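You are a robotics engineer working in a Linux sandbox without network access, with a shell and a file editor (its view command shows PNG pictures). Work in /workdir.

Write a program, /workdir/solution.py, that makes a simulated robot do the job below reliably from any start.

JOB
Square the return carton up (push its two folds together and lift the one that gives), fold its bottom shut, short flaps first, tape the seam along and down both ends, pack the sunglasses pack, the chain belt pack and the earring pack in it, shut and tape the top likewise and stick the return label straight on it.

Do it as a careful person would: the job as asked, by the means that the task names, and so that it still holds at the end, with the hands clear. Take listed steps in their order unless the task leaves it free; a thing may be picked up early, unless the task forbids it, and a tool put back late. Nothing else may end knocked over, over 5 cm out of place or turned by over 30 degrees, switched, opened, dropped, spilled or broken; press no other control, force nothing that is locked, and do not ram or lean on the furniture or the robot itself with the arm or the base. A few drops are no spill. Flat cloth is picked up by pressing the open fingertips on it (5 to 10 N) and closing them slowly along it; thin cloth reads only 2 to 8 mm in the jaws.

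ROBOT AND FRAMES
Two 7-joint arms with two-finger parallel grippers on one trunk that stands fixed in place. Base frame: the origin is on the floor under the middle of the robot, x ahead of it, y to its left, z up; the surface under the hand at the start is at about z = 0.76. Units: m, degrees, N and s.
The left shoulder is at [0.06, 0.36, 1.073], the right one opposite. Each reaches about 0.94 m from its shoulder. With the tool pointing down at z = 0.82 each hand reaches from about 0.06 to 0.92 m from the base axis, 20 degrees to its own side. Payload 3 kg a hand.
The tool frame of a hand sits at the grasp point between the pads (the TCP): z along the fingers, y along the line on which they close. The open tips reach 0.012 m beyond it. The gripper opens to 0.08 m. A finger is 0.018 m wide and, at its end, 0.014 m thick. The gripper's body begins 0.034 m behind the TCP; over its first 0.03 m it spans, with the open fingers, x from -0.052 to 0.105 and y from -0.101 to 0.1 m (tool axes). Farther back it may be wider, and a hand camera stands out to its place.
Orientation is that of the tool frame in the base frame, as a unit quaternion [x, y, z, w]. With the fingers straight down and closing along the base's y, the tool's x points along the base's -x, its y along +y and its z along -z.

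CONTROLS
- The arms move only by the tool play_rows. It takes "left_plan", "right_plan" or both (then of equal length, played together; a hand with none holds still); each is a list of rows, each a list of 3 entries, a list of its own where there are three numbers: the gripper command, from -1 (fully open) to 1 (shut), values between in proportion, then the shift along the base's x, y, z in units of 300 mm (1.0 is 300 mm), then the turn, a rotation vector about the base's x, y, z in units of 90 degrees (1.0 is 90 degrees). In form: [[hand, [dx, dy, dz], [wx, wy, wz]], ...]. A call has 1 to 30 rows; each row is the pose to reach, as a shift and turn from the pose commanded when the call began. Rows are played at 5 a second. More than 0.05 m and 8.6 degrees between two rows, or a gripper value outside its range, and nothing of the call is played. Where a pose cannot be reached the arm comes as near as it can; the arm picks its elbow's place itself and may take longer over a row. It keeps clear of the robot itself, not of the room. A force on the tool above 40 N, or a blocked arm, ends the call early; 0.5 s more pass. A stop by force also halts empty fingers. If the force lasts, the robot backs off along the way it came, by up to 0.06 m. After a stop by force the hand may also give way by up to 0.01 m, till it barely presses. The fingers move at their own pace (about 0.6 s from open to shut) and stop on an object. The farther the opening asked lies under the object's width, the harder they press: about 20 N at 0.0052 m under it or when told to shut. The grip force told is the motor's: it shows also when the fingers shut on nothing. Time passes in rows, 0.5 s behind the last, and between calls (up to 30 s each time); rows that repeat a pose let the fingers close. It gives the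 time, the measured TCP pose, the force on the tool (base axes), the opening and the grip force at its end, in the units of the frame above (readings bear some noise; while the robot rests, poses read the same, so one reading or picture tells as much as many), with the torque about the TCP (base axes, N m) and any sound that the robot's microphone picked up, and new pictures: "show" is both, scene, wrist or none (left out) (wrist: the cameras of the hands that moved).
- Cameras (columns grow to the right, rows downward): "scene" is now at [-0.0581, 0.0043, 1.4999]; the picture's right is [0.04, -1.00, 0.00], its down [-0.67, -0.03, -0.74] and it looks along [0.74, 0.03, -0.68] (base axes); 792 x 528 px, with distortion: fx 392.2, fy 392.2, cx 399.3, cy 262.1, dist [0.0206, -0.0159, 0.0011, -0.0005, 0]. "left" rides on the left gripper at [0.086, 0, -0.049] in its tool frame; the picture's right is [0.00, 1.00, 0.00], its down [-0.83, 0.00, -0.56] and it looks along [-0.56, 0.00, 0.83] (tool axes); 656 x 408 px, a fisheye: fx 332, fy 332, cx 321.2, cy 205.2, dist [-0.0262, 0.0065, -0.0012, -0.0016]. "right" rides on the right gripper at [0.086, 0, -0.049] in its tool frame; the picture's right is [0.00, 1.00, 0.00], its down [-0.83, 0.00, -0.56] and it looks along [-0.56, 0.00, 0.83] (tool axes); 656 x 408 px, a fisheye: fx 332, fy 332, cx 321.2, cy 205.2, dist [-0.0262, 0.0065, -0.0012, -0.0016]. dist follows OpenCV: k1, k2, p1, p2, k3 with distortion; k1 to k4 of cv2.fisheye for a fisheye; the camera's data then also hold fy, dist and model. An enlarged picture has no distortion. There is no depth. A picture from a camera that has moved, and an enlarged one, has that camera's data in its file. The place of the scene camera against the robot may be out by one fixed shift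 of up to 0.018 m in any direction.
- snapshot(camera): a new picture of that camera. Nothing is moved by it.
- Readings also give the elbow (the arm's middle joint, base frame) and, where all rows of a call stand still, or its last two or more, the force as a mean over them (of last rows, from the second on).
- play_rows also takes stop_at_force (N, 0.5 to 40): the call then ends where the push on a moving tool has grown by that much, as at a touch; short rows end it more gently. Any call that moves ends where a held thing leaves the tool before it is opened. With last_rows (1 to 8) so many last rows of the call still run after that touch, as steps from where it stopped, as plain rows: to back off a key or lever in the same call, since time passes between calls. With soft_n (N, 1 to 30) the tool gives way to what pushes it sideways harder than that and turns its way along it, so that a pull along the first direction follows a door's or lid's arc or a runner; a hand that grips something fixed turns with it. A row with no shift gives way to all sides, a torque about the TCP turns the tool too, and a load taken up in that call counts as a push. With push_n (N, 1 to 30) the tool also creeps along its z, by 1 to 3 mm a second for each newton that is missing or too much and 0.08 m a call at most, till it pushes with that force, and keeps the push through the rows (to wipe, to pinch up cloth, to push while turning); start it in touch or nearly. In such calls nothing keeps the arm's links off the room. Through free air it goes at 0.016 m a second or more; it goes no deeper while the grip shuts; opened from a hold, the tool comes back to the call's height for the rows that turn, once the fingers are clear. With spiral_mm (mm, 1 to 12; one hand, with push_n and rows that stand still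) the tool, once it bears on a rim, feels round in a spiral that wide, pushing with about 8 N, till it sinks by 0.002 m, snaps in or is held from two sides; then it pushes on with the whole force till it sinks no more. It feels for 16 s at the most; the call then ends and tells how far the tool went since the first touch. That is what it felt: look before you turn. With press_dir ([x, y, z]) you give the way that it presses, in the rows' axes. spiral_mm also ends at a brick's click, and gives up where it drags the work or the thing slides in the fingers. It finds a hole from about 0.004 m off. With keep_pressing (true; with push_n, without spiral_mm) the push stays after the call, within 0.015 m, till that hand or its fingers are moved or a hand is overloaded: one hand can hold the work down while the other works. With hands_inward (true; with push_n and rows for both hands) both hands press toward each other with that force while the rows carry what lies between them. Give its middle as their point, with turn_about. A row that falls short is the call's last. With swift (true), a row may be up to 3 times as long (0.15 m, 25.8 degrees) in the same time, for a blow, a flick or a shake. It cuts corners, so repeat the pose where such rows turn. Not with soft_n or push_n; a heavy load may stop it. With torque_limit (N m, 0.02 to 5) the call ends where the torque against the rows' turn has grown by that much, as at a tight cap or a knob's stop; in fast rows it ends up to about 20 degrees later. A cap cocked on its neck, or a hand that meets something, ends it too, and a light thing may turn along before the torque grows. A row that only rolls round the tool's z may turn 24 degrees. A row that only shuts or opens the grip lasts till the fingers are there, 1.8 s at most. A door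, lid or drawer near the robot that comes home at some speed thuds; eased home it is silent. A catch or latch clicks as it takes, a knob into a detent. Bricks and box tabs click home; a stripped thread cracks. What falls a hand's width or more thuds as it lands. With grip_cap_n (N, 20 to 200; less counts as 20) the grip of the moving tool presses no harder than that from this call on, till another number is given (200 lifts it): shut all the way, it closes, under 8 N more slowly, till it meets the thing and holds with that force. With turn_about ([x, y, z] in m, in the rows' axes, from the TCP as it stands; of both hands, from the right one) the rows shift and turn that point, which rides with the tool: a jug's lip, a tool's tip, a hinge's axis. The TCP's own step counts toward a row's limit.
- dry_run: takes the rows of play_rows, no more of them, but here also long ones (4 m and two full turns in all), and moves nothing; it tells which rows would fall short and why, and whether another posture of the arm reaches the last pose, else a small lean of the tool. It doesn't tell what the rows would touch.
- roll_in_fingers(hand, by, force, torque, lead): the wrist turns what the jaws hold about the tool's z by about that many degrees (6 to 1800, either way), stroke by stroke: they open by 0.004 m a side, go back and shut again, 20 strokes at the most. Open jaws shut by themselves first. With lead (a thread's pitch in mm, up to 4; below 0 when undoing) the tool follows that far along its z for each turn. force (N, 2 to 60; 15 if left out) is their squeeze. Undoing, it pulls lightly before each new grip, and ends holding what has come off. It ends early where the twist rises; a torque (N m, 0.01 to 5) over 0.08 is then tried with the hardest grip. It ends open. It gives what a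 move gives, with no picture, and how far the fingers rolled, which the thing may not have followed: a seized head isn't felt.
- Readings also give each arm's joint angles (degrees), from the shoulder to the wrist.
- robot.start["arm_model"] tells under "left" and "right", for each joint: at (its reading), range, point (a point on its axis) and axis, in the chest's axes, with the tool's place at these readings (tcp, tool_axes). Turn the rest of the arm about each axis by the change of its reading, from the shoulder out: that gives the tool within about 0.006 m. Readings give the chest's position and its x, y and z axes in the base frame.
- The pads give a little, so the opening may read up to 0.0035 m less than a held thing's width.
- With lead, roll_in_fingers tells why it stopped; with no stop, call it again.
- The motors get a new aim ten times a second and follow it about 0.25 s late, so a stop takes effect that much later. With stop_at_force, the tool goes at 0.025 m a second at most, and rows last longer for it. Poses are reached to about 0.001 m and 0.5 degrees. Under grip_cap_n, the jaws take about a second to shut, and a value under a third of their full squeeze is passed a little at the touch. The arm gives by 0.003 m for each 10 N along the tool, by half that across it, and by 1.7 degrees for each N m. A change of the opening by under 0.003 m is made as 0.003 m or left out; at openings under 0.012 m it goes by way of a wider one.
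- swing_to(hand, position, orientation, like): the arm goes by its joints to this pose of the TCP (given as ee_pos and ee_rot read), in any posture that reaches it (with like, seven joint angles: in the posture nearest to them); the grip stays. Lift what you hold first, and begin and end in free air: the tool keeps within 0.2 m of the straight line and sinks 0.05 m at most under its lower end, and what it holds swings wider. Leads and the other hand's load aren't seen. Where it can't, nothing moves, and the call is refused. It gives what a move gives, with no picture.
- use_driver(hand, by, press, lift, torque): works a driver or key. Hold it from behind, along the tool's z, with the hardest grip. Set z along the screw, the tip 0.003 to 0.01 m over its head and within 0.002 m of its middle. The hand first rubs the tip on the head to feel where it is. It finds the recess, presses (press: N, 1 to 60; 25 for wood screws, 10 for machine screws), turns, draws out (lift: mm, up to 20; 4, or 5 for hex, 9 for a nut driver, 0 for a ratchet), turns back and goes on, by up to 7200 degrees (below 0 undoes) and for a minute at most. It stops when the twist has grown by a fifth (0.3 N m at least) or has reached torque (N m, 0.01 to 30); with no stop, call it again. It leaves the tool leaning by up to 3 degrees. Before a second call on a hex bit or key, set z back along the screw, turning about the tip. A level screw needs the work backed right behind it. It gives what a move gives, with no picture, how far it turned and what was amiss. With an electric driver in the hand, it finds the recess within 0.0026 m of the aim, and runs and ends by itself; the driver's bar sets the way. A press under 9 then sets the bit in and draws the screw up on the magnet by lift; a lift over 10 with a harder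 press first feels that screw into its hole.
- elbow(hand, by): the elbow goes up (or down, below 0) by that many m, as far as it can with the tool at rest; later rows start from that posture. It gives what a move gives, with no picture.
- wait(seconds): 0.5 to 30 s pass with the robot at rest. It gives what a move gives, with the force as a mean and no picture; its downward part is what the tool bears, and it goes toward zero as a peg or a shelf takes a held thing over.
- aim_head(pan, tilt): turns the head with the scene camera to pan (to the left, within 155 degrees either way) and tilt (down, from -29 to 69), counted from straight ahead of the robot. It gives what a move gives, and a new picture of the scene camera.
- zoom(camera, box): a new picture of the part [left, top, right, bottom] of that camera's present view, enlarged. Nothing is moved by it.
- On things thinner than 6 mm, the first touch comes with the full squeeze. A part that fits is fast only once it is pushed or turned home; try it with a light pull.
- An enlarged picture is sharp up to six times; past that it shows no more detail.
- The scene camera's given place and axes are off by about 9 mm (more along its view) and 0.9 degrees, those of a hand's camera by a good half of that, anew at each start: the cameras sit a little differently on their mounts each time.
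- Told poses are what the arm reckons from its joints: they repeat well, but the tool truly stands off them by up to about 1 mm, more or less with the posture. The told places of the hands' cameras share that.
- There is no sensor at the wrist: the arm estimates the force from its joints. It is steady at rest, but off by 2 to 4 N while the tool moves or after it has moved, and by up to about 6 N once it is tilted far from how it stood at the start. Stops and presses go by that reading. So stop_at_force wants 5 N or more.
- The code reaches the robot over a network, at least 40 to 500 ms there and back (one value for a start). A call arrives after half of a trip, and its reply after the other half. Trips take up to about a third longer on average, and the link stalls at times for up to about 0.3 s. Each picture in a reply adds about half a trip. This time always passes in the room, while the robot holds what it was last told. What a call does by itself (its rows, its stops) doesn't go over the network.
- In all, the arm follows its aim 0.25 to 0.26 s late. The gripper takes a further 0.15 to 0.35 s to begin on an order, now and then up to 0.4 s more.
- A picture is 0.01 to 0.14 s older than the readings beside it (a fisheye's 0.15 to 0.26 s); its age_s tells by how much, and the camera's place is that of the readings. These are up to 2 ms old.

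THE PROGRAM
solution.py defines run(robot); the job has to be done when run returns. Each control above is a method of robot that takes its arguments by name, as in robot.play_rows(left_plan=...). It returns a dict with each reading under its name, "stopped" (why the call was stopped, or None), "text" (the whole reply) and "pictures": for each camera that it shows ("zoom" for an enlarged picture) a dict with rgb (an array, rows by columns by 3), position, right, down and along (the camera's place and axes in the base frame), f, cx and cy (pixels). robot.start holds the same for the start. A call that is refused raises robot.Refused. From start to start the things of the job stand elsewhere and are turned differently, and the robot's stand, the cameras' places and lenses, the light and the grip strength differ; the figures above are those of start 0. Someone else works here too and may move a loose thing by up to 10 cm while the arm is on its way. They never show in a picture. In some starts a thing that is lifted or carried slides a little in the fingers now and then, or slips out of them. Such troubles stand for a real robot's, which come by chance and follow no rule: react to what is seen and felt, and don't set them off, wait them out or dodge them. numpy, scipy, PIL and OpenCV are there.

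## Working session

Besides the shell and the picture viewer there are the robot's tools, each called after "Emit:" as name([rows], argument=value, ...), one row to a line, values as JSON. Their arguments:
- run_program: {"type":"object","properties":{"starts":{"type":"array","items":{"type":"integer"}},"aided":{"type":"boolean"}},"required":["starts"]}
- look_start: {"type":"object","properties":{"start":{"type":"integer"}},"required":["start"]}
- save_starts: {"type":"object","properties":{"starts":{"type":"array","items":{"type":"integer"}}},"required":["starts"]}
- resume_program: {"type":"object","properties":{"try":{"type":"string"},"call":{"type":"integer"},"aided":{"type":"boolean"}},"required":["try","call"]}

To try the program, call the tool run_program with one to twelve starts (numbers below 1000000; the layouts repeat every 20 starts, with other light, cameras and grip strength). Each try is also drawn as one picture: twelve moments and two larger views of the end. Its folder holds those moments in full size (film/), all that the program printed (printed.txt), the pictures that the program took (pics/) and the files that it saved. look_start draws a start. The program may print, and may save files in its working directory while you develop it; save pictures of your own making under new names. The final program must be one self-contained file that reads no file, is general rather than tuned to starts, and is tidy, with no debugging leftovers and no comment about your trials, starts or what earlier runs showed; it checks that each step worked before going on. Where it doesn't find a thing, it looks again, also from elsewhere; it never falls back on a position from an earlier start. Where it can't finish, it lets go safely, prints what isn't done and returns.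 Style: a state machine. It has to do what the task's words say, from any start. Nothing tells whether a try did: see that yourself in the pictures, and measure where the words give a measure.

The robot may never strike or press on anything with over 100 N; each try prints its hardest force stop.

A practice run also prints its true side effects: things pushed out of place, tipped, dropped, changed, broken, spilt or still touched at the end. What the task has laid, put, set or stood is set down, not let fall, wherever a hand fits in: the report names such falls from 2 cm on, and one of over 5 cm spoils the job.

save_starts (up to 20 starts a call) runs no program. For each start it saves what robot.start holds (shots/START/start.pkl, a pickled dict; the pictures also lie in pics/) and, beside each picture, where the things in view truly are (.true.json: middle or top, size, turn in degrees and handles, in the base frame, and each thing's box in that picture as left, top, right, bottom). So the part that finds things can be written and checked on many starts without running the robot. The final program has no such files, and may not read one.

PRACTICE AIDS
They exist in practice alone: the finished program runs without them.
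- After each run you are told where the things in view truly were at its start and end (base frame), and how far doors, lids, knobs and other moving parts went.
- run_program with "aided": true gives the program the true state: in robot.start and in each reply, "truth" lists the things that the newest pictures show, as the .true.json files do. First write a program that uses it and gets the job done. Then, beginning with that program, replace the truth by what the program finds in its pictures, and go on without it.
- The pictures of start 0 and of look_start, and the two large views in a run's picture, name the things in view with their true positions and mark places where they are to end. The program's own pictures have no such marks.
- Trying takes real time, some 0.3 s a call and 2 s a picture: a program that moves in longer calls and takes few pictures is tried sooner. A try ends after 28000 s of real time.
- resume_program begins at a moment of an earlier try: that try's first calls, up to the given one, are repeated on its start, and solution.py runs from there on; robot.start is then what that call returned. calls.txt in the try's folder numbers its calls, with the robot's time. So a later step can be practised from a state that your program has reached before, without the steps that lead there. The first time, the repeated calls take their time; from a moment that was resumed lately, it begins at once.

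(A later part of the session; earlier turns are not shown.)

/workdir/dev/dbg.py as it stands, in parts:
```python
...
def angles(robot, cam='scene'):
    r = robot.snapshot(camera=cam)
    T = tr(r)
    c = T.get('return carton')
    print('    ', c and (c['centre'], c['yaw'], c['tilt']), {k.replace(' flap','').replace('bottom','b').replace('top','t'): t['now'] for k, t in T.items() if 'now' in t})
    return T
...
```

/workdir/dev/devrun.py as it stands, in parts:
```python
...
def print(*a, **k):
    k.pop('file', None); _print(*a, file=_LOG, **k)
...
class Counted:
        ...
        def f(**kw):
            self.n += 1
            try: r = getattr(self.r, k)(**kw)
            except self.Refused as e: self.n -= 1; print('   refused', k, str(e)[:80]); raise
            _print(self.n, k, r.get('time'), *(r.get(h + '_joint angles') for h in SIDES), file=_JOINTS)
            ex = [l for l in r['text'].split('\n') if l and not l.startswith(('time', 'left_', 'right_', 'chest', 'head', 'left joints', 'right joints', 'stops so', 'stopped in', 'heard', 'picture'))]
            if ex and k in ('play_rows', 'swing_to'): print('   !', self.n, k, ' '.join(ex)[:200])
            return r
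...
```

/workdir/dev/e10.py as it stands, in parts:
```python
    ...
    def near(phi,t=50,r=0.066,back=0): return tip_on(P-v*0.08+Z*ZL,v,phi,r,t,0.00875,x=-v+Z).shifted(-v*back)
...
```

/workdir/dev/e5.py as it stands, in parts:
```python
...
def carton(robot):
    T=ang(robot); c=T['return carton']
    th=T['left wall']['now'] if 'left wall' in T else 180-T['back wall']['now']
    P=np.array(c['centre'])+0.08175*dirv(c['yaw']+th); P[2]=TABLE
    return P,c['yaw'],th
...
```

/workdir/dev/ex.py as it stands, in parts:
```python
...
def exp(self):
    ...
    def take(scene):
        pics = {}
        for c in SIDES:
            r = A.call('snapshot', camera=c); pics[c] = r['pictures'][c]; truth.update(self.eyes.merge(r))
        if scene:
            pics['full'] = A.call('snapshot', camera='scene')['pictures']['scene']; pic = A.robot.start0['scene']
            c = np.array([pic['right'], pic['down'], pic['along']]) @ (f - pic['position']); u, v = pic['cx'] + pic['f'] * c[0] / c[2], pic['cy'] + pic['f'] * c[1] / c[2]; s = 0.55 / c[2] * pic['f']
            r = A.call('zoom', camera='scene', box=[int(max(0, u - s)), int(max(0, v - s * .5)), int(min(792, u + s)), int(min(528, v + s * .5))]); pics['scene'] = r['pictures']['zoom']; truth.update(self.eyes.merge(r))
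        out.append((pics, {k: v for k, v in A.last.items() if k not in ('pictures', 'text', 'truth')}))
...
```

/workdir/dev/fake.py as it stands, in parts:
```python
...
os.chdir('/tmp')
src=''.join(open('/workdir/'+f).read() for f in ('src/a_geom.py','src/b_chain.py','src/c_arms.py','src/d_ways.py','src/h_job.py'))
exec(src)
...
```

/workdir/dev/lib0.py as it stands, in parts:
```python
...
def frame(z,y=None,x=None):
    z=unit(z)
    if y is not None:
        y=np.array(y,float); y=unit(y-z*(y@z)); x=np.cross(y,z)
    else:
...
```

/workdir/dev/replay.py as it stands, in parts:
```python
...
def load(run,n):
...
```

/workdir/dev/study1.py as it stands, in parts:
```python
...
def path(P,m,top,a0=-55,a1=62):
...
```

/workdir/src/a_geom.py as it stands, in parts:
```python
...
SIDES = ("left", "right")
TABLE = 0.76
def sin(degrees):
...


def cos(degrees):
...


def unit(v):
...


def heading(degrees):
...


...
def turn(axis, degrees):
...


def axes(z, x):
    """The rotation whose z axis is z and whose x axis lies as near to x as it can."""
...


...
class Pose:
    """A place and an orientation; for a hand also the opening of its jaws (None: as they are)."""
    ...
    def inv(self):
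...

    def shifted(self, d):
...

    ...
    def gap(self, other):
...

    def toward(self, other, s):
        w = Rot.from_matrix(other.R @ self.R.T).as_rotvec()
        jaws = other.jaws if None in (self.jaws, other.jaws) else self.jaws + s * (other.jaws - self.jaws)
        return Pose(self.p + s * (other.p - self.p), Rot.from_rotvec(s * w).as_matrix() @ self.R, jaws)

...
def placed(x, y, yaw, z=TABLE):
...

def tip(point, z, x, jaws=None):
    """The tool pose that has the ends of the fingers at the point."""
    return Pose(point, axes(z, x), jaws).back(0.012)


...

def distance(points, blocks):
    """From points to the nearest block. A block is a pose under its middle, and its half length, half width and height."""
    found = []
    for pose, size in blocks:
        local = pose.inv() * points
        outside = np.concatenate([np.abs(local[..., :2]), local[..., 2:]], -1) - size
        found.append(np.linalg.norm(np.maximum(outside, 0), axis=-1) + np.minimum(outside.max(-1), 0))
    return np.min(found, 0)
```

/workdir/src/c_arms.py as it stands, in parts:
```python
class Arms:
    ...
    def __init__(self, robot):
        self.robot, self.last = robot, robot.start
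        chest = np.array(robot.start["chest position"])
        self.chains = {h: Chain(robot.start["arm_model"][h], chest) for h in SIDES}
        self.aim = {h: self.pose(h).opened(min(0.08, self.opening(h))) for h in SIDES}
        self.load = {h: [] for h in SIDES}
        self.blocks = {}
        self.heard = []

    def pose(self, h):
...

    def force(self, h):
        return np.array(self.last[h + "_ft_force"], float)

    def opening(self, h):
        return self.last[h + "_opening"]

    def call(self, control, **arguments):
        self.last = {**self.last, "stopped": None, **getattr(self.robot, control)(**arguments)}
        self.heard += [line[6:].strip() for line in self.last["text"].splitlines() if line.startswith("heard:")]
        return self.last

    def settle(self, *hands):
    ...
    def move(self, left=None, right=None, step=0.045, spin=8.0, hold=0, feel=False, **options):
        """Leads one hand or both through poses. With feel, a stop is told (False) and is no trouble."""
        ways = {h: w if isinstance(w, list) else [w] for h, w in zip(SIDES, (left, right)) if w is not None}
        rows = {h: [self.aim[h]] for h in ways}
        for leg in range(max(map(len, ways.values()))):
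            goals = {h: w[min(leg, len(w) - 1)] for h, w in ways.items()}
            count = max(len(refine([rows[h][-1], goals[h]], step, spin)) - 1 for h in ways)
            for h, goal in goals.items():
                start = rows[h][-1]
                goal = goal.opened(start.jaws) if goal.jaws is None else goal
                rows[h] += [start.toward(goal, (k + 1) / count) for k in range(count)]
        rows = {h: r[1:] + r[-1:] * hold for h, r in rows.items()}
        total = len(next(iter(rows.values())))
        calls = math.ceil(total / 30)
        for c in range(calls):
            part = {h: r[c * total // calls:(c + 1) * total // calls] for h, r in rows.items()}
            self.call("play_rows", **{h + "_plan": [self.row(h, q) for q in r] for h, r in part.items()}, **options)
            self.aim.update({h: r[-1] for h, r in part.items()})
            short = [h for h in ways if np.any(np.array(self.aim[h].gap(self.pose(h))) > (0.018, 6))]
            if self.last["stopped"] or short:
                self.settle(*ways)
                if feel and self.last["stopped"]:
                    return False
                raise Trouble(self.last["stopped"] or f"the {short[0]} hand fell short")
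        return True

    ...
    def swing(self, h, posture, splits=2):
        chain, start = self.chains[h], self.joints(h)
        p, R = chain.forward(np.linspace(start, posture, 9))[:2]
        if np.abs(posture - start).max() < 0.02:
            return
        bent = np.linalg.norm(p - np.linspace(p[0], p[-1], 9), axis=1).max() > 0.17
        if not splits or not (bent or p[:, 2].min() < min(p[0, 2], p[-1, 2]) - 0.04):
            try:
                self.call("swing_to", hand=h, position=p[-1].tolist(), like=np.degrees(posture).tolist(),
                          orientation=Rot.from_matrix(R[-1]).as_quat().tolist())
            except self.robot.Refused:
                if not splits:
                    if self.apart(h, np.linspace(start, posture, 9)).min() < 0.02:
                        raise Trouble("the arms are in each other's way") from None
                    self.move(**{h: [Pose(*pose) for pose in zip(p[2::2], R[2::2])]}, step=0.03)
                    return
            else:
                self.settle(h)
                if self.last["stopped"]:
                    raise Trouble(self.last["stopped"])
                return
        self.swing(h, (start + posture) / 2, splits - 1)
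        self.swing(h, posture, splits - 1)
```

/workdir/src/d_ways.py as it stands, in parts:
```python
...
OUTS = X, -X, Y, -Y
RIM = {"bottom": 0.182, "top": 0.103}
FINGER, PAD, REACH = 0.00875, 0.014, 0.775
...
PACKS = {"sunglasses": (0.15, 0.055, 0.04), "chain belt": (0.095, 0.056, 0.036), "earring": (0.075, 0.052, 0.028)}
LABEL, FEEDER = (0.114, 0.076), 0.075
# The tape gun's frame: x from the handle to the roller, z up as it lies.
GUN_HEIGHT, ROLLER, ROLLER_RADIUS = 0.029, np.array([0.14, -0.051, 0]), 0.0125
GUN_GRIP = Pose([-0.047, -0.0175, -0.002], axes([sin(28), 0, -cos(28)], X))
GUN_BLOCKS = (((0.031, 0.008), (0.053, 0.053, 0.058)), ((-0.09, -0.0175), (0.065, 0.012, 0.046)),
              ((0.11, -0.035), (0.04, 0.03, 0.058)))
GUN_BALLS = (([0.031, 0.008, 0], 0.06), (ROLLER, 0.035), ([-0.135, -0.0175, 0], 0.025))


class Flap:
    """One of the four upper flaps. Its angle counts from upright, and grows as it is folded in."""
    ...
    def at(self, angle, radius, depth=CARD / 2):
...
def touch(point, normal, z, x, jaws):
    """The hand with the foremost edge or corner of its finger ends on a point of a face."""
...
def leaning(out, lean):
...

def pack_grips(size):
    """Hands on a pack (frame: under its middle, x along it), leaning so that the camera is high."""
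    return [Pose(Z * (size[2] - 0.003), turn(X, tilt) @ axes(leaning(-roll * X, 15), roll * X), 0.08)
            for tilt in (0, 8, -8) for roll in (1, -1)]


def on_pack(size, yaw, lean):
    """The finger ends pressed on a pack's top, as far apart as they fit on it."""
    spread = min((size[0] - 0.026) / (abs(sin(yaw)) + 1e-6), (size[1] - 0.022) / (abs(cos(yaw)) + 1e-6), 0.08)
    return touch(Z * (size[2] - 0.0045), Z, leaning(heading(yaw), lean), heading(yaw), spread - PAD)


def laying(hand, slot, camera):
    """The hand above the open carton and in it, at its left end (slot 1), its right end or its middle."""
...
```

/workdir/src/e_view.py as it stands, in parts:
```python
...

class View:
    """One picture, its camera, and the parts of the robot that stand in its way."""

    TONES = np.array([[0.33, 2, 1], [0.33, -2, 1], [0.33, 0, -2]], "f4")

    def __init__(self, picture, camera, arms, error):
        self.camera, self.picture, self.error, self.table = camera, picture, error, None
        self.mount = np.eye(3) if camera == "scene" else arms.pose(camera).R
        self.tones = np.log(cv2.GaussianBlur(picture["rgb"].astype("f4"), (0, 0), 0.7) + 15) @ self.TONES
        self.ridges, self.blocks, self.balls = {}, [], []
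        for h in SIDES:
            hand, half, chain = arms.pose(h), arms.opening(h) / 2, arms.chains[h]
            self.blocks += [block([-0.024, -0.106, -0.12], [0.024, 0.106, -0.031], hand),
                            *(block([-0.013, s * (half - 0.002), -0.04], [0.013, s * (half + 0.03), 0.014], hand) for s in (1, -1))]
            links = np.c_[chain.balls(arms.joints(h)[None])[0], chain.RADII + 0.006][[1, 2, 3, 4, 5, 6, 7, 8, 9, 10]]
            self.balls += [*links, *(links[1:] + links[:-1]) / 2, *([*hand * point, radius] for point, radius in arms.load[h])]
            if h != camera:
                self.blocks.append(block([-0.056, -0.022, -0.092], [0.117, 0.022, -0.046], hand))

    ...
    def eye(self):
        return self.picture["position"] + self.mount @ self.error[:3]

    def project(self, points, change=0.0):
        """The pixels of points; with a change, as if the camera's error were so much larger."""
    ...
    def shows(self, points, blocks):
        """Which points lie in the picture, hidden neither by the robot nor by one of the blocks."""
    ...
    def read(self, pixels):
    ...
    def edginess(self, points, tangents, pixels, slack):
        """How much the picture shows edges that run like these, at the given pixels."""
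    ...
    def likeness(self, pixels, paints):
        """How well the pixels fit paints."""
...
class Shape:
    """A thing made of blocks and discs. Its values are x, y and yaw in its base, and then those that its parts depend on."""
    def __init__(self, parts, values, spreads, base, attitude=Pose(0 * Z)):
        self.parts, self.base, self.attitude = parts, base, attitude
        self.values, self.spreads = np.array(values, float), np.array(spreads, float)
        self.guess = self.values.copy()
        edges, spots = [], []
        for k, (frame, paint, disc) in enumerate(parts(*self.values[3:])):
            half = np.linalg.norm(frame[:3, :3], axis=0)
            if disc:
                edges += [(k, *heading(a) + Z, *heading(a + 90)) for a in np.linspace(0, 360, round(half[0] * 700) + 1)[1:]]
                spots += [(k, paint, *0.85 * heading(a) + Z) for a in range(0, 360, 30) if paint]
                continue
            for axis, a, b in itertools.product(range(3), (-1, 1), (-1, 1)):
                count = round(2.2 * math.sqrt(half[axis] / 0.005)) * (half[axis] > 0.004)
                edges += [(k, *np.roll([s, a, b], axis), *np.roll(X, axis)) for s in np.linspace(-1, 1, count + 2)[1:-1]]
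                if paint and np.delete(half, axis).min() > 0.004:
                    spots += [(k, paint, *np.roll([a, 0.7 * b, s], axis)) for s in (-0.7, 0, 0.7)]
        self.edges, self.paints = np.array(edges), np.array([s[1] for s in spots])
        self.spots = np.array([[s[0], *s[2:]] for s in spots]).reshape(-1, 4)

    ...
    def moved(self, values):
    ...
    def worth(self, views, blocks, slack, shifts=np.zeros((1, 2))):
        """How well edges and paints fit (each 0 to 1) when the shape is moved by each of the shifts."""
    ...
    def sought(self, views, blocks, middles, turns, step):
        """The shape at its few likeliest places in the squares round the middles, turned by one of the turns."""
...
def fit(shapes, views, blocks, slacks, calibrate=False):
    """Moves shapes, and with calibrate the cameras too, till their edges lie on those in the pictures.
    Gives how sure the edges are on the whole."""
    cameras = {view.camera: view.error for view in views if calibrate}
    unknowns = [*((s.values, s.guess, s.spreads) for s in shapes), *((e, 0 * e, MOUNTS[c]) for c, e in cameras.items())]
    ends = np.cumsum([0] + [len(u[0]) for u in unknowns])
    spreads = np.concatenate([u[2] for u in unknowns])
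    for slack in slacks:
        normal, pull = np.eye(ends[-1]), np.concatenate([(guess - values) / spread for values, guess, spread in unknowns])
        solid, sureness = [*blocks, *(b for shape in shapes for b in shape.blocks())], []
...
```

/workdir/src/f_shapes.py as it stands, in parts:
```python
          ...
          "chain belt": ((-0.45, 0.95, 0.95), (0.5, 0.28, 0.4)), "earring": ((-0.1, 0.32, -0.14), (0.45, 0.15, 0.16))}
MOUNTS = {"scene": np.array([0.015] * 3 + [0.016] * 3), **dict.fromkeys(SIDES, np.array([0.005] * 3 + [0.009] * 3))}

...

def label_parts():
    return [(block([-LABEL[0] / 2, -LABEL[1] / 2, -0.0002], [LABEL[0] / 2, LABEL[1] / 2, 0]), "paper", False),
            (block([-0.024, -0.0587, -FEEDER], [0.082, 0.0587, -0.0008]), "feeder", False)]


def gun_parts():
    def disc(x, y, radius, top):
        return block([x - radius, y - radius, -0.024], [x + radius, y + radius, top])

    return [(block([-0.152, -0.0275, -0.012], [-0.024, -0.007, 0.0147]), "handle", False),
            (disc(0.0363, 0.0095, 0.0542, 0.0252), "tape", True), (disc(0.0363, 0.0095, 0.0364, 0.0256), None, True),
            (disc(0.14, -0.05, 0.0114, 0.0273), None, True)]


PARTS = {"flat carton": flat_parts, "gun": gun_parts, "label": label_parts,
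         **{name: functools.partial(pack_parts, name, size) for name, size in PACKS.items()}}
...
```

View /tmp/m.png

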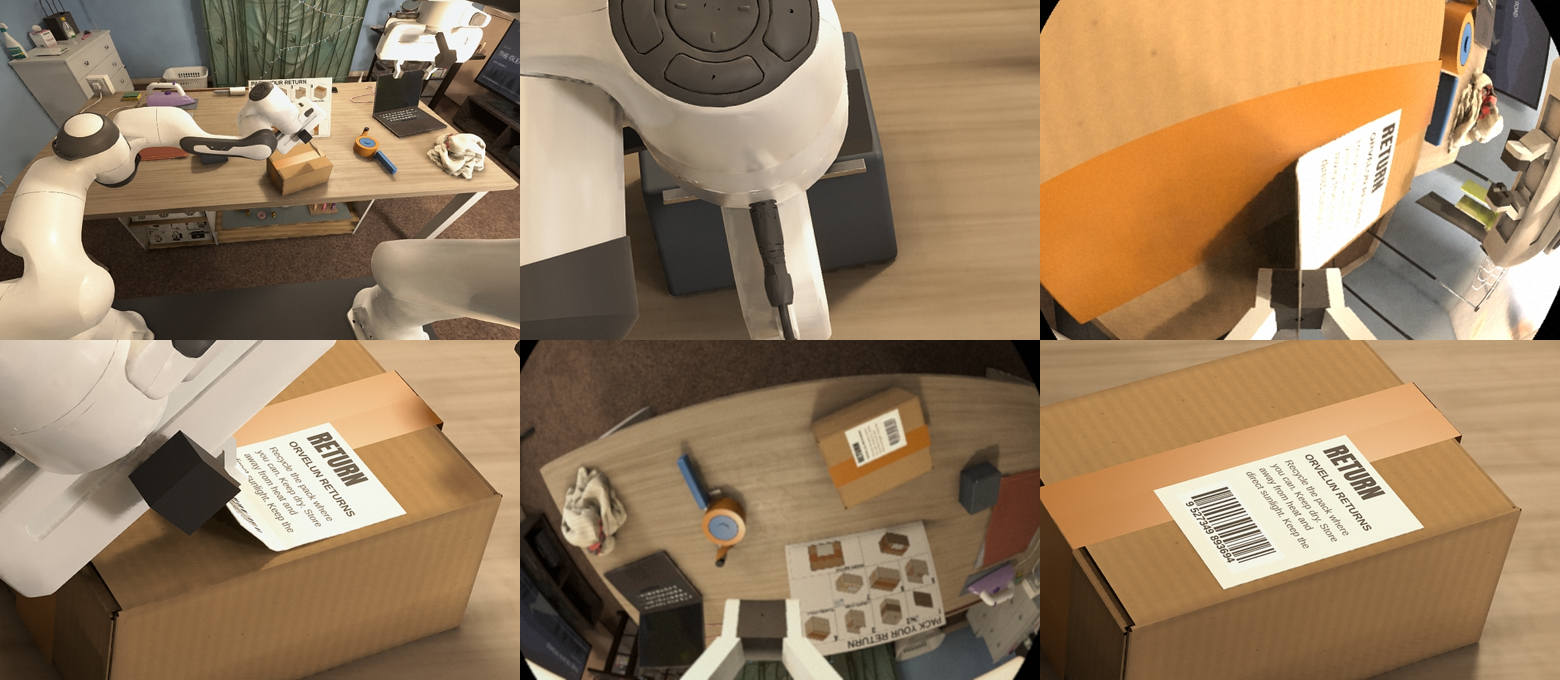

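```bash
cd /workdir && cp -r src /tmp/src_before && python3 - <<'E'
import sys; sys.path.insert(0,'dev')
def edit(f,*pairs):
    s=open(f).read()
    for a,b in pairs:
        assert s.count(a)==1,(f,a,s.count(a)); s=s.replace(a,b)
    open(f,'w').write(s)
edit('src/a_geom.py',('''def tip(point''','''def grounded(pose):
    return placed(*pose.p[:2], pose.yaw)


def matrix(pose):
    return np.vstack([np.c_[pose.R, pose.p], [0, 0, 0, 1]])


def block(low, high, pose=Pose(0 * Z)):
    """The matrix that takes the cube from -1 to 1 onto a block with these corners in the pose's frame."""
    low, high = np.minimum(low, high), np.maximum(low, high)
    return matrix(pose) @ matrix(Pose((low + high) / 2, np.diag((high - low) / 2)))


def tip(point'''),
('''    def toward(self''','''    def near(self, other, length, angle):
        return bool(np.all(np.array(self.gap(other)) < (length, angle)))

    def toward(self'''),
('''def distance(points, blocks):
    """From points to the nearest block. A block is a pose under its middle, and its half length, half width and height."""
    found = []
    for pose, size in blocks:''','''def distance(points, obstacles):
    """From points to the nearest obstacle: a pose under its middle, and its half length, half width and height."""
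    found = []
    for pose, size in obstacles:'''))
s=open('src/e_view.py').read(); s='\n\n'+s[s.index('class View'):]; open('src/e_view.py','w').write(s)
edit('src/e_view.py',("self.balls += [*links, *(links[1:] + links[:-1]) / 2, *([*hand * point, radius] for point, radius in arms.load[h])]","self.balls += [*links, *(links[1:] + links[:-1]) / 2]"),
("[[1, 2, 3, 4, 5, 6, 7, 8, 9, 10]]","[1:11]"),
('''                edges += [(k, *heading(a) + Z, *heading(a + 90)) for a in np.linspace(0, 360, round(half[0] * 700) + 1)[1:]]
                spots += [(k, paint, *0.85 * heading(a) + Z) for a in range(0, 360, 30) if paint]''',
'''                edges += [(k, *heading(a) + Z, *heading(a + 90)) for a in np.linspace(0, 360, round(half[0] * 700) + 1)[1:]]
                spots += [(k, paint, *way) for a in range(0, 360, 30) for way in (0.85 * heading(a) + Z, heading(a)) if paint]'''))
s=open('src/c_arms.py').read().replace('self.blocks','self.obstacles'); open('src/c_arms.py','w').write(s)
edit('src/c_arms.py',("        self.heard = []\n",""),
('''        self.heard += [line[6:].strip() for line in self.last["text"].splitlines() if line.startswith("heard:")]
''','''        if self.last["stopped"]:
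            self.settle(*SIDES)
'''),
('''    def force(self, h):
        return np.array(self.last[h + "_ft_force"], float)

''',''),
('''    def call(self''','''    def holds(self, h):
        return self.last[h + "_gripper_force"] > 3 and self.opening(h) > 0.00015

    def call(self'''),
("short = [h for h in ways if np.any(np.array(self.aim[h].gap(self.pose(h))) > (0.018, 6))]","short = [h for h in ways if not self.aim[h].near(self.pose(h), 0.018, 6)]"))
edit('src/d_ways.py',('''def pack_grips(size):
    """Hands on a pack (frame: under its middle, x along it), leaning so that the camera is high."""
    return [Pose(Z * (size[2] - 0.003), turn(X, tilt) @ axes(leaning(-roll * X, 15), roll * X), 0.08)
            for tilt in (0, 8, -8) for roll in (1, -1)]


def on_pack(size, yaw, lean):
    """The finger ends pressed on a pack's top, as far apart as they fit on it."""
    spread = min((size[0] - 0.026) / (abs(sin(yaw)) + 1e-6), (size[1] - 0.022) / (abs(cos(yaw)) + 1e-6), 0.08)
    return touch(Z * (size[2] - 0.0045), Z, leaning(heading(yaw), lean), heading(yaw), spread - PAD)


''','''def laying_out(roll):
    """The gun hangs by its tail; its roller trails on the table till it lies right side up, and it is pushed home."""
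    stations = [(0.09, 0.33, 10), (0.09, 0.266, 45), (-0.06, 0.249, 40)]
    stations += [(0.032 - 0.284 * cos(a) + 0.029 * sin(a), 0.284 * sin(a) + 0.029 * (cos(a) - 1), 10 + a / 2) for a in range(55, -1, -11)]
    return [Pose([x, HANDLE_Y, up], axes(leaning(-X, lean), roll * X)) for x, up, lean in (*stations, (GUN_TAIL, 0, 10))]


def toppling(gun):
    """Shut fingers push the gun that stands on its edge over, so that it lies right side up."""
    over = tip(gun * ROLL + Z * 0.033, -Z, -heading(gun.yaw), 0)
    return [over.shifted(gun.R[:, 2] * side + Z * up) for side, up in ((0.052, 0.12), (0.052, 0), (-0.02, 0), (0, 0.12))]


class Loose:
    """Where a thing on the table is gripped (best first) and where it is pressed on to slide it. Frame: on the table under it."""

    def __init__(self, grips, outline, top, size, turns):
        self.grips, self.outline, self.top, self.size, self.turns = grips, np.array(outline), top, size, turns

    @classmethod
    def pack(cls, size):
        grips = [Pose(Z * (size[2] - 0.003), turn(X, tilt) @ axes(leaning(-roll * X, 15), roll * X), 0.08)
                 for tilt in (0, 8, -8) for roll in (1, -1)]
        outline = [[x * size[0], y * size[1], 0.02] for x in np.linspace(-0.5, 0.5, 7) for y in (-0.5, 0.5)]
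        return cls(grips, outline, 0 * Z, size, range(-45, 46, 15))

    @classmethod
    def gun(cls, up):
        grips = [Pose([GUN_TAIL, up * HANDLE_Y, GUN_HEIGHT], axes(leaning(-roll * X, lean), roll * X), 0.05)
                 for lean in (10, 35) for roll in (1, -1)]
        outline = [ROLL + 0.055 * heading(a) for a in range(0, 360, 30)] + [ROLLER + 0.012 * X, [-0.152, HANDLE_Y, 0]]
        return cls(grips, np.array(outline) * [1, up, 1] + Z * 0.02, ROLL * [1, up, 1], (0.08, 0.08, 0.0545), [0])

    def pressed(self, yaw, lean):
        """The finger ends on its top, as far apart as they fit on it."""
        length, width, height = self.size
        spread = min((length - 0.026) / (abs(sin(yaw)) + 1e-6), (width - 0.022) / (abs(cos(yaw)) + 1e-6), 0.08)
        return touch(self.top + Z * (height - 0.0045), Z, leaning(heading(yaw), lean), heading(yaw), spread - PAD)


def viewpoint(eye, target, up):
    """The hand whose camera looks from the eye at the target."""
    R = axes(target - eye, up) @ axes([-0.56, 0, 0.83], [0.83, 0, 0.56]).T
    return Pose(eye - R @ [0.086, 0, -0.049], R)


'''),
('''GUN_HEIGHT, ROLLER, ROLLER_RADIUS = 0.029, np.array([0.14, -0.051, 0]), 0.0125
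GUN_GRIP = Pose([-0.047, -0.0175, -0.002], axes([sin(28), 0, -cos(28)], X))
GUN_BLOCKS = (((0.031, 0.008), (0.053, 0.053, 0.058)), ((-0.09, -0.0175), (0.065, 0.012, 0.046)),
              ((0.11, -0.035), (0.04, 0.03, 0.058)))
GUN_BALLS = (([0.031, 0.008, 0], 0.06), (ROLLER, 0.035), ([-0.135, -0.0175, 0], 0.025))
''','''GUN_HEIGHT, GUN_TAIL, HANDLE_Y = 0.029, -0.132, -0.0175
ROLL, ROLLER, ROLLER_RADIUS = np.array([0.0363, 0.0095, 0]), np.array([0.14, -0.051, 0]), 0.0125
GUN_GRIP = Pose([-0.047, HANDLE_Y, -0.002], axes([sin(28), 0, -cos(28)], X))
GUN_BLOCKS = (((0.031, 0.008), (0.053, 0.053, 0.058)), ((-0.09, HANDLE_Y), (0.065, 0.012, 0.046)),
              ((0.11, -0.035), (0.04, 0.03, 0.058)))
GUN_RESTS = (Pose(Z * GUN_HEIGHT), Pose(Z * 0.026, turn(X, 180)),
             Pose(Z * 0.0495, turn(Y, -21.6) @ turn(X, -90)), Pose(Z * 0.045, turn(Y, -6.6) @ turn(X, 90)))
'''))
edit('src/f_shapes.py',('''def label_parts():
    return [(block([-LABEL[0] / 2, -LABEL[1] / 2, -0.0002], [LABEL[0] / 2, LABEL[1] / 2, 0]), "paper", False),
            (block([-0.024, -0.0587, -FEEDER], [0.082, 0.0587, -0.0008]), "feeder", False)]
''','''def paper_parts():
    return [(block([-LABEL[0] / 2, -LABEL[1] / 2, -0.0002], [LABEL[0] / 2, LABEL[1] / 2, 0]), "paper", False)]


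def label_parts():
    return [*paper_parts(), (block([-0.024, -0.0587, -FEEDER], [0.082, 0.0587, -0.0008]), "feeder", False)]
'''),('''    def disc(x, y, radius, top):
        return block([x - radius, y - radius, -0.024], [x + radius, y + radius, top])
''','''    def disc(middle, radius, top):
        return block(middle - [radius, radius, 0.024], middle + [radius, radius, top])
'''),('''            (disc(0.0363, 0.0095, 0.0542, 0.0252), "tape", True), (disc(0.0363, 0.0095, 0.0364, 0.0256), None, True),
            (disc(0.14, -0.05, 0.0114, 0.0273), None, True)]''','''            (disc(ROLL, 0.0542, 0.0252), "tape", True), (disc(ROLL, 0.0364, 0.0256), None, True),
            (disc(ROLLER, 0.0114, 0.0273), None, True)]'''))
s=open('src/f_shapes.py').read(); s=s[:s.index('\n\nPARTS = ')]
s=s.replace('MOUNTS = {','''# How well a shape has to fit: where it was expected, elsewhere, and so that no further search is made.
FAIR, SURE, PLAIN = 0.32, 0.41, 0.48
TILE = 0.23
MOUNTS = {''')
open('src/f_shapes.py','w').write(s)
E
cat > src/g_eyes.py <<'E'


class Eyes:
    """Finds the things by fitting their shapes into the pictures of all three cameras."""

    TABLETOP = np.array(list(itertools.product(np.linspace(0.45, 0.8, 20), np.linspace(-0.65, 0.4, 55), [TABLE])))
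    TILES = np.array(list(itertools.product(0.42 + TILE * np.arange(3), -0.68 + TILE * np.arange(6))))

    def __init__(self, arms):
        self.arms, self.scene = arms, arms.robot.start["pictures"]["scene"]
        self.errors, self.tables = {camera: np.zeros(6) for camera in MOUNTS}, {}
        self.at, self.sizes = {}, dict(PACKS)
        self.rim, self.skew, self.angles = RIM["bottom"], 0.0, np.zeros(4)

    def take(self, middle, half, cameras=tuple(MOUNTS)):
        """New pictures; that of the scene camera is enlarged to so far round the middle."""
        scene, views = self.scene, []
        *sideways, depth = np.array([scene["right"], scene["down"], scene["along"]]) @ (middle - scene["position"])
        corners = (sideways + np.outer([-half, half], [1, 0.75])) * scene["f"] / depth + [scene["cx"], scene["cy"]]
        box = np.clip(corners, 0, scene["rgb"].shape[1::-1]).astype(int).ravel().tolist()
        for camera in cameras:
            if camera == "scene":
                picture = self.arms.call("zoom", camera=camera, box=box)["pictures"]["zoom"]
            else:
                picture = self.arms.call("snapshot", camera=camera)["pictures"][camera]
            views.append(self.view(picture, camera))
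        return views

    def view(self, picture, camera):
        view = View(picture, camera, self.arms, self.errors[camera])
        bare = self.TABLETOP[view.shows(self.TABLETOP, self.blocks())]
        if len(bare) > 120 or camera not in self.tables:
            self.tables[camera] = np.median(view.read(view.project(bare)), 0)
        view.table = self.tables[camera]
        return view

    def shape(self, name, pose=None):
        """The shape of a thing as it was last known, or at a pose."""
        pose = pose or self.at[name]
        values, spreads = [*pose.p[:2], pose.yaw], [0.01, 0.01, 6]
        if name == "carton":
            parts, closing = functools.partial(carton_parts, self.rim), self.angles[2:].min()
            values += [self.skew, *self.angles]
            spreads += [2, *(0.01 if closing > fixed else 5 for fixed in (20, 20, 80, 80))]
        elif name in PACKS:
            parts = functools.partial(pack_parts, name, self.sizes[name])
        else:
            parts = {"flat carton": flat_parts, "gun": gun_parts, "label": label_parts}[name]
        return Shape(parts, values, spreads, Pose(Z * pose.p[2]), Pose(0 * Z, turn(Z, -pose.yaw) @ pose.R))

    def blocks(self, *but):
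        return [part for name in self.at if name not in but for part in self.shape(name).blocks()]

    def accept(self, name, shape):
        self.at[name] = shape.pose
        if name == "carton":
            self.skew, self.angles = shape.values[3], shape.values[4:]

    def nearby(self, name, views):
        """How well a thing fits at the best place near its last one, and its shape there."""
        shape, blocks = self.shape(name), self.blocks(name)
        turns = np.linspace(-13.5, 13.5, 7) if "carton" in name else range(-48, 49, 8)
        return best([shape, *shape.sought(views, blocks, [shape.values[:2]], turns, 0.005)], views, blocks)

    def locate(self, name, views, flaps=()):
        """Finds a thing near its last place, and these flaps of the carton at any angle. Gives how well it fits, or 0."""
        merit, shape = self.nearby(name, views)
        if flaps:
            was = self.angles
            self.angles = np.array([self.flap(k, shape, views) if k in flaps else was[k] for k in range(4)], float)
            if self.angles[2:].min() > 20:
                self.angles[:2] = 88
            merit, shape = self.nearby(name, views)
        if merit < (FAIR if shape.pose.near(self.at[name], 0.02, 8) else SURE):
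            return 0
        self.accept(name, shape)
        return merit

    def look(self, name, flaps=()):
        middle = self.at[name].p + Z * self.rim * 0.7 * (name == "carton")
        return self.locate(name, self.take(middle, 0.26 if "carton" in name else 0.21), flaps)

    def flap(self, k, carton, views):
        """The angle at which a flap fits best."""
        blocks = [*self.blocks("carton"), *carton.blocks()[::2], *(carton.blocks()[1::2][j] for j in range(4) if j // 2 != k // 2)]
        leaf = Shape(lambda angle: [(Flap(OUTS[k], self.rim).leaf(angle), "card", False)], [0] * 4, [1] * 4, carton.pose)
        return max(range(-75, 91, 3), key=lambda angle: leaf.moved([0, 0, 0, angle]).worth(views, blocks, 0.002)[0, 0]
                   + 0.06 * (abs(angle - self.angles[k]) < 12))

    def anywhere(self, name, views, rest, turns):
        """How well a thing fits at the best place on the whole table, lying like rest but for one of the turns, and its shape there."""
        blocks = self.blocks(name)
        return best(self.shape(name, rest.shifted(Z * TABLE)).sought(views, blocks, self.TILES, turns, 0.008), views, blocks)

    def recover(self, name, views):
        """Searches the whole table for a thing that may have fallen on any of its sides. True if it is found."""
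        found = []
        for size in itertools.permutations(PACKS[name]) if name in PACKS else [None]:
            if size and size[0] < size[1]:
                continue
            self.sizes[name] = size
            for rest in GUN_RESTS if name == "gun" else [Pose(self.at[name].p * Z - Z * TABLE)]:
                found.append((*self.anywhere(name, views, rest, range(0, 180 if size or name == "carton" else 360, 10)), size))
        merit, shape, self.sizes[name] = max(found, key=lambda f: f[0])
        if merit > SURE:
            self.accept(name, shape)
        return merit > SURE

    def calibrate(self, views):
        """Fits the errors of the cameras' mounts together with the places of all things known."""
        shapes = {name: self.shape(name) for name in self.at}
        things = list(shapes.values())
        fit(things, [view for view in views if view.camera != "scene"], [], (0.008, 0.006, 0.004, 0.003, 0.002, 0.002), True)
        points, tangents = map(np.concatenate, zip(*(thing.outline() for thing in things)))
        for scene in (view for view in views if view.camera == "scene"):
            seen = scene.shows(points, self.blocks())
            changes = [np.r_[a * np.array(self.scene["right"]) + b * np.array(self.scene["down"]), 0, 0, 0]
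                       for a, b in itertools.product(np.arange(-0.072, 0.073, 0.004), repeat=2)]
            pixels = np.array([scene.project(points[seen], change) for change in changes])
            scene.error += changes[scene.edginess(points[seen], tangents[seen], pixels, 0.003).sum(1).argmax()]
            fit(things, views, [], (0.006, 0.004, 0.003, 0.002, 0.0015, 0.001, 0.001, 0.001), True)
        self.at.update({name: shape.pose for name, shape in shapes.items()})

    def in_hand(self):
        """Whether the tape gun lies in the right hand as it was gripped."""
        jaws = Pose(0 * Z, axes(Y, X))
        gun = Shape(gun_parts, [0, 0, 0], [0.006, 0.006, 4], self.arms.pose("right") * jaws, jaws.inv() * GUN_GRIP.inv())
        merit, gun = best([gun], self.take(gun.pose * (ROLLER / 2), 0.16, ("scene", "right")), self.blocks("gun"))
        return merit > 0.25 and np.linalg.norm(gun.values[:2]) < 0.011 and abs(gun.values[2]) < 7

    def taped(self, spots, views):
        """For each spot of the carton's seam, whether its colour differs from that of the card beside it."""
        points = self.at["carton"] * (np.array(spots)[:, None, None] + np.multiply.outer([[0.014, 0.034], [-0.014, -0.034]], Y))
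        contrasts = []
        for view in views:
            seen = view.shows(points.reshape(-1, 3), self.blocks()).reshape(-1, 2, 2).all(2)
            change = np.diff(view.read(view.project(points))[..., 1:], axis=2)[:, :, 0]
            contrasts.append(np.linalg.norm(change, axis=2) * seen)
        return np.max(contrasts, 0).min(1) > 0.14

    def inside(self, name, views):
        """At which end of the carton a pack's paint shows (1 left, 0 middle, -1 right); None if too little of it does."""
        grid = np.array(list(itertools.product(np.arange(-0.1, 0.101, 0.004), np.arange(-0.072, 0.073, 0.004), [0.035])))
        points = self.at["carton"] * grid
        painted = max((view.shows(points, self.shape("carton").blocks()) & (view.likeness(view.project(points)[:, None], [name])[:, 0] > 0.4)
                       for view in views), key=np.sum)
        if painted.sum() * 0.004 ** 2 > 0.25 * PACKS[name][0] * PACKS[name][1]:
            return int(np.clip(round(np.median(grid[painted, 0]) / 0.07), -1, 1))

    def paper(self, place, views):
        """The label's x, y and yaw in the frame of the place where it is expected; None if it doesn't lie flat near there."""
        shape, blocks = Shape(paper_parts, [0, 0, 0], [0.01, 0.01, 6], place), self.blocks("label")
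        merit, shape = best([shape, *shape.sought(views, blocks, [(0, 0)], (-16, -8, 0, 8, 16), 0.005)], views, blocks)
        return shape.values if merit > SURE else None
E
cat >> src/e_view.py <<'E'


def best(candidates, views, blocks):
    """Fits each candidate; gives how well the best one fits by its edges and paints (0 to 1), and that one."""
    def fitted(shape, slacks):
        shape = shape.moved(shape.values)
        edges = fit([shape], views, blocks, slacks)
        return math.sqrt(edges * shape.worth(views, blocks, 0.001)[1, 0]), shape

    found = max((fitted(shape, (0.006, 0.004, 0.002, 0.001)) for shape in candidates), key=lambda f: f[0])
    return max(found, fitted(found[1], (0.004, 0.003, 0.002, 0.0015, 0.001)), key=lambda f: f[0])
E
python3 -c "
import sys; sys.path.insert(0,'/workdir/dev')
from per import *
for r in GUN_RESTS: s=Shape(gun_parts,[0,0,0],[1,1,1],r); print(round(s.outline()[0][:,2].min()*1000,1),end=' ')
a=viewpoint(np.array([.5,.1,1.1]),np.array([.6,0,.76]),X); print(a.R@[-.56,0,.83],unit([.1,-.1,-.34]),a.R@[-.83,0,-.56])"
```

```text
17.0 -1.3 -0.1 -0.9 [ 0.27 -0.27 -0.92] [ 0.27 -0.27 -0.92] [-0.96 -0.08 -0.26]
```

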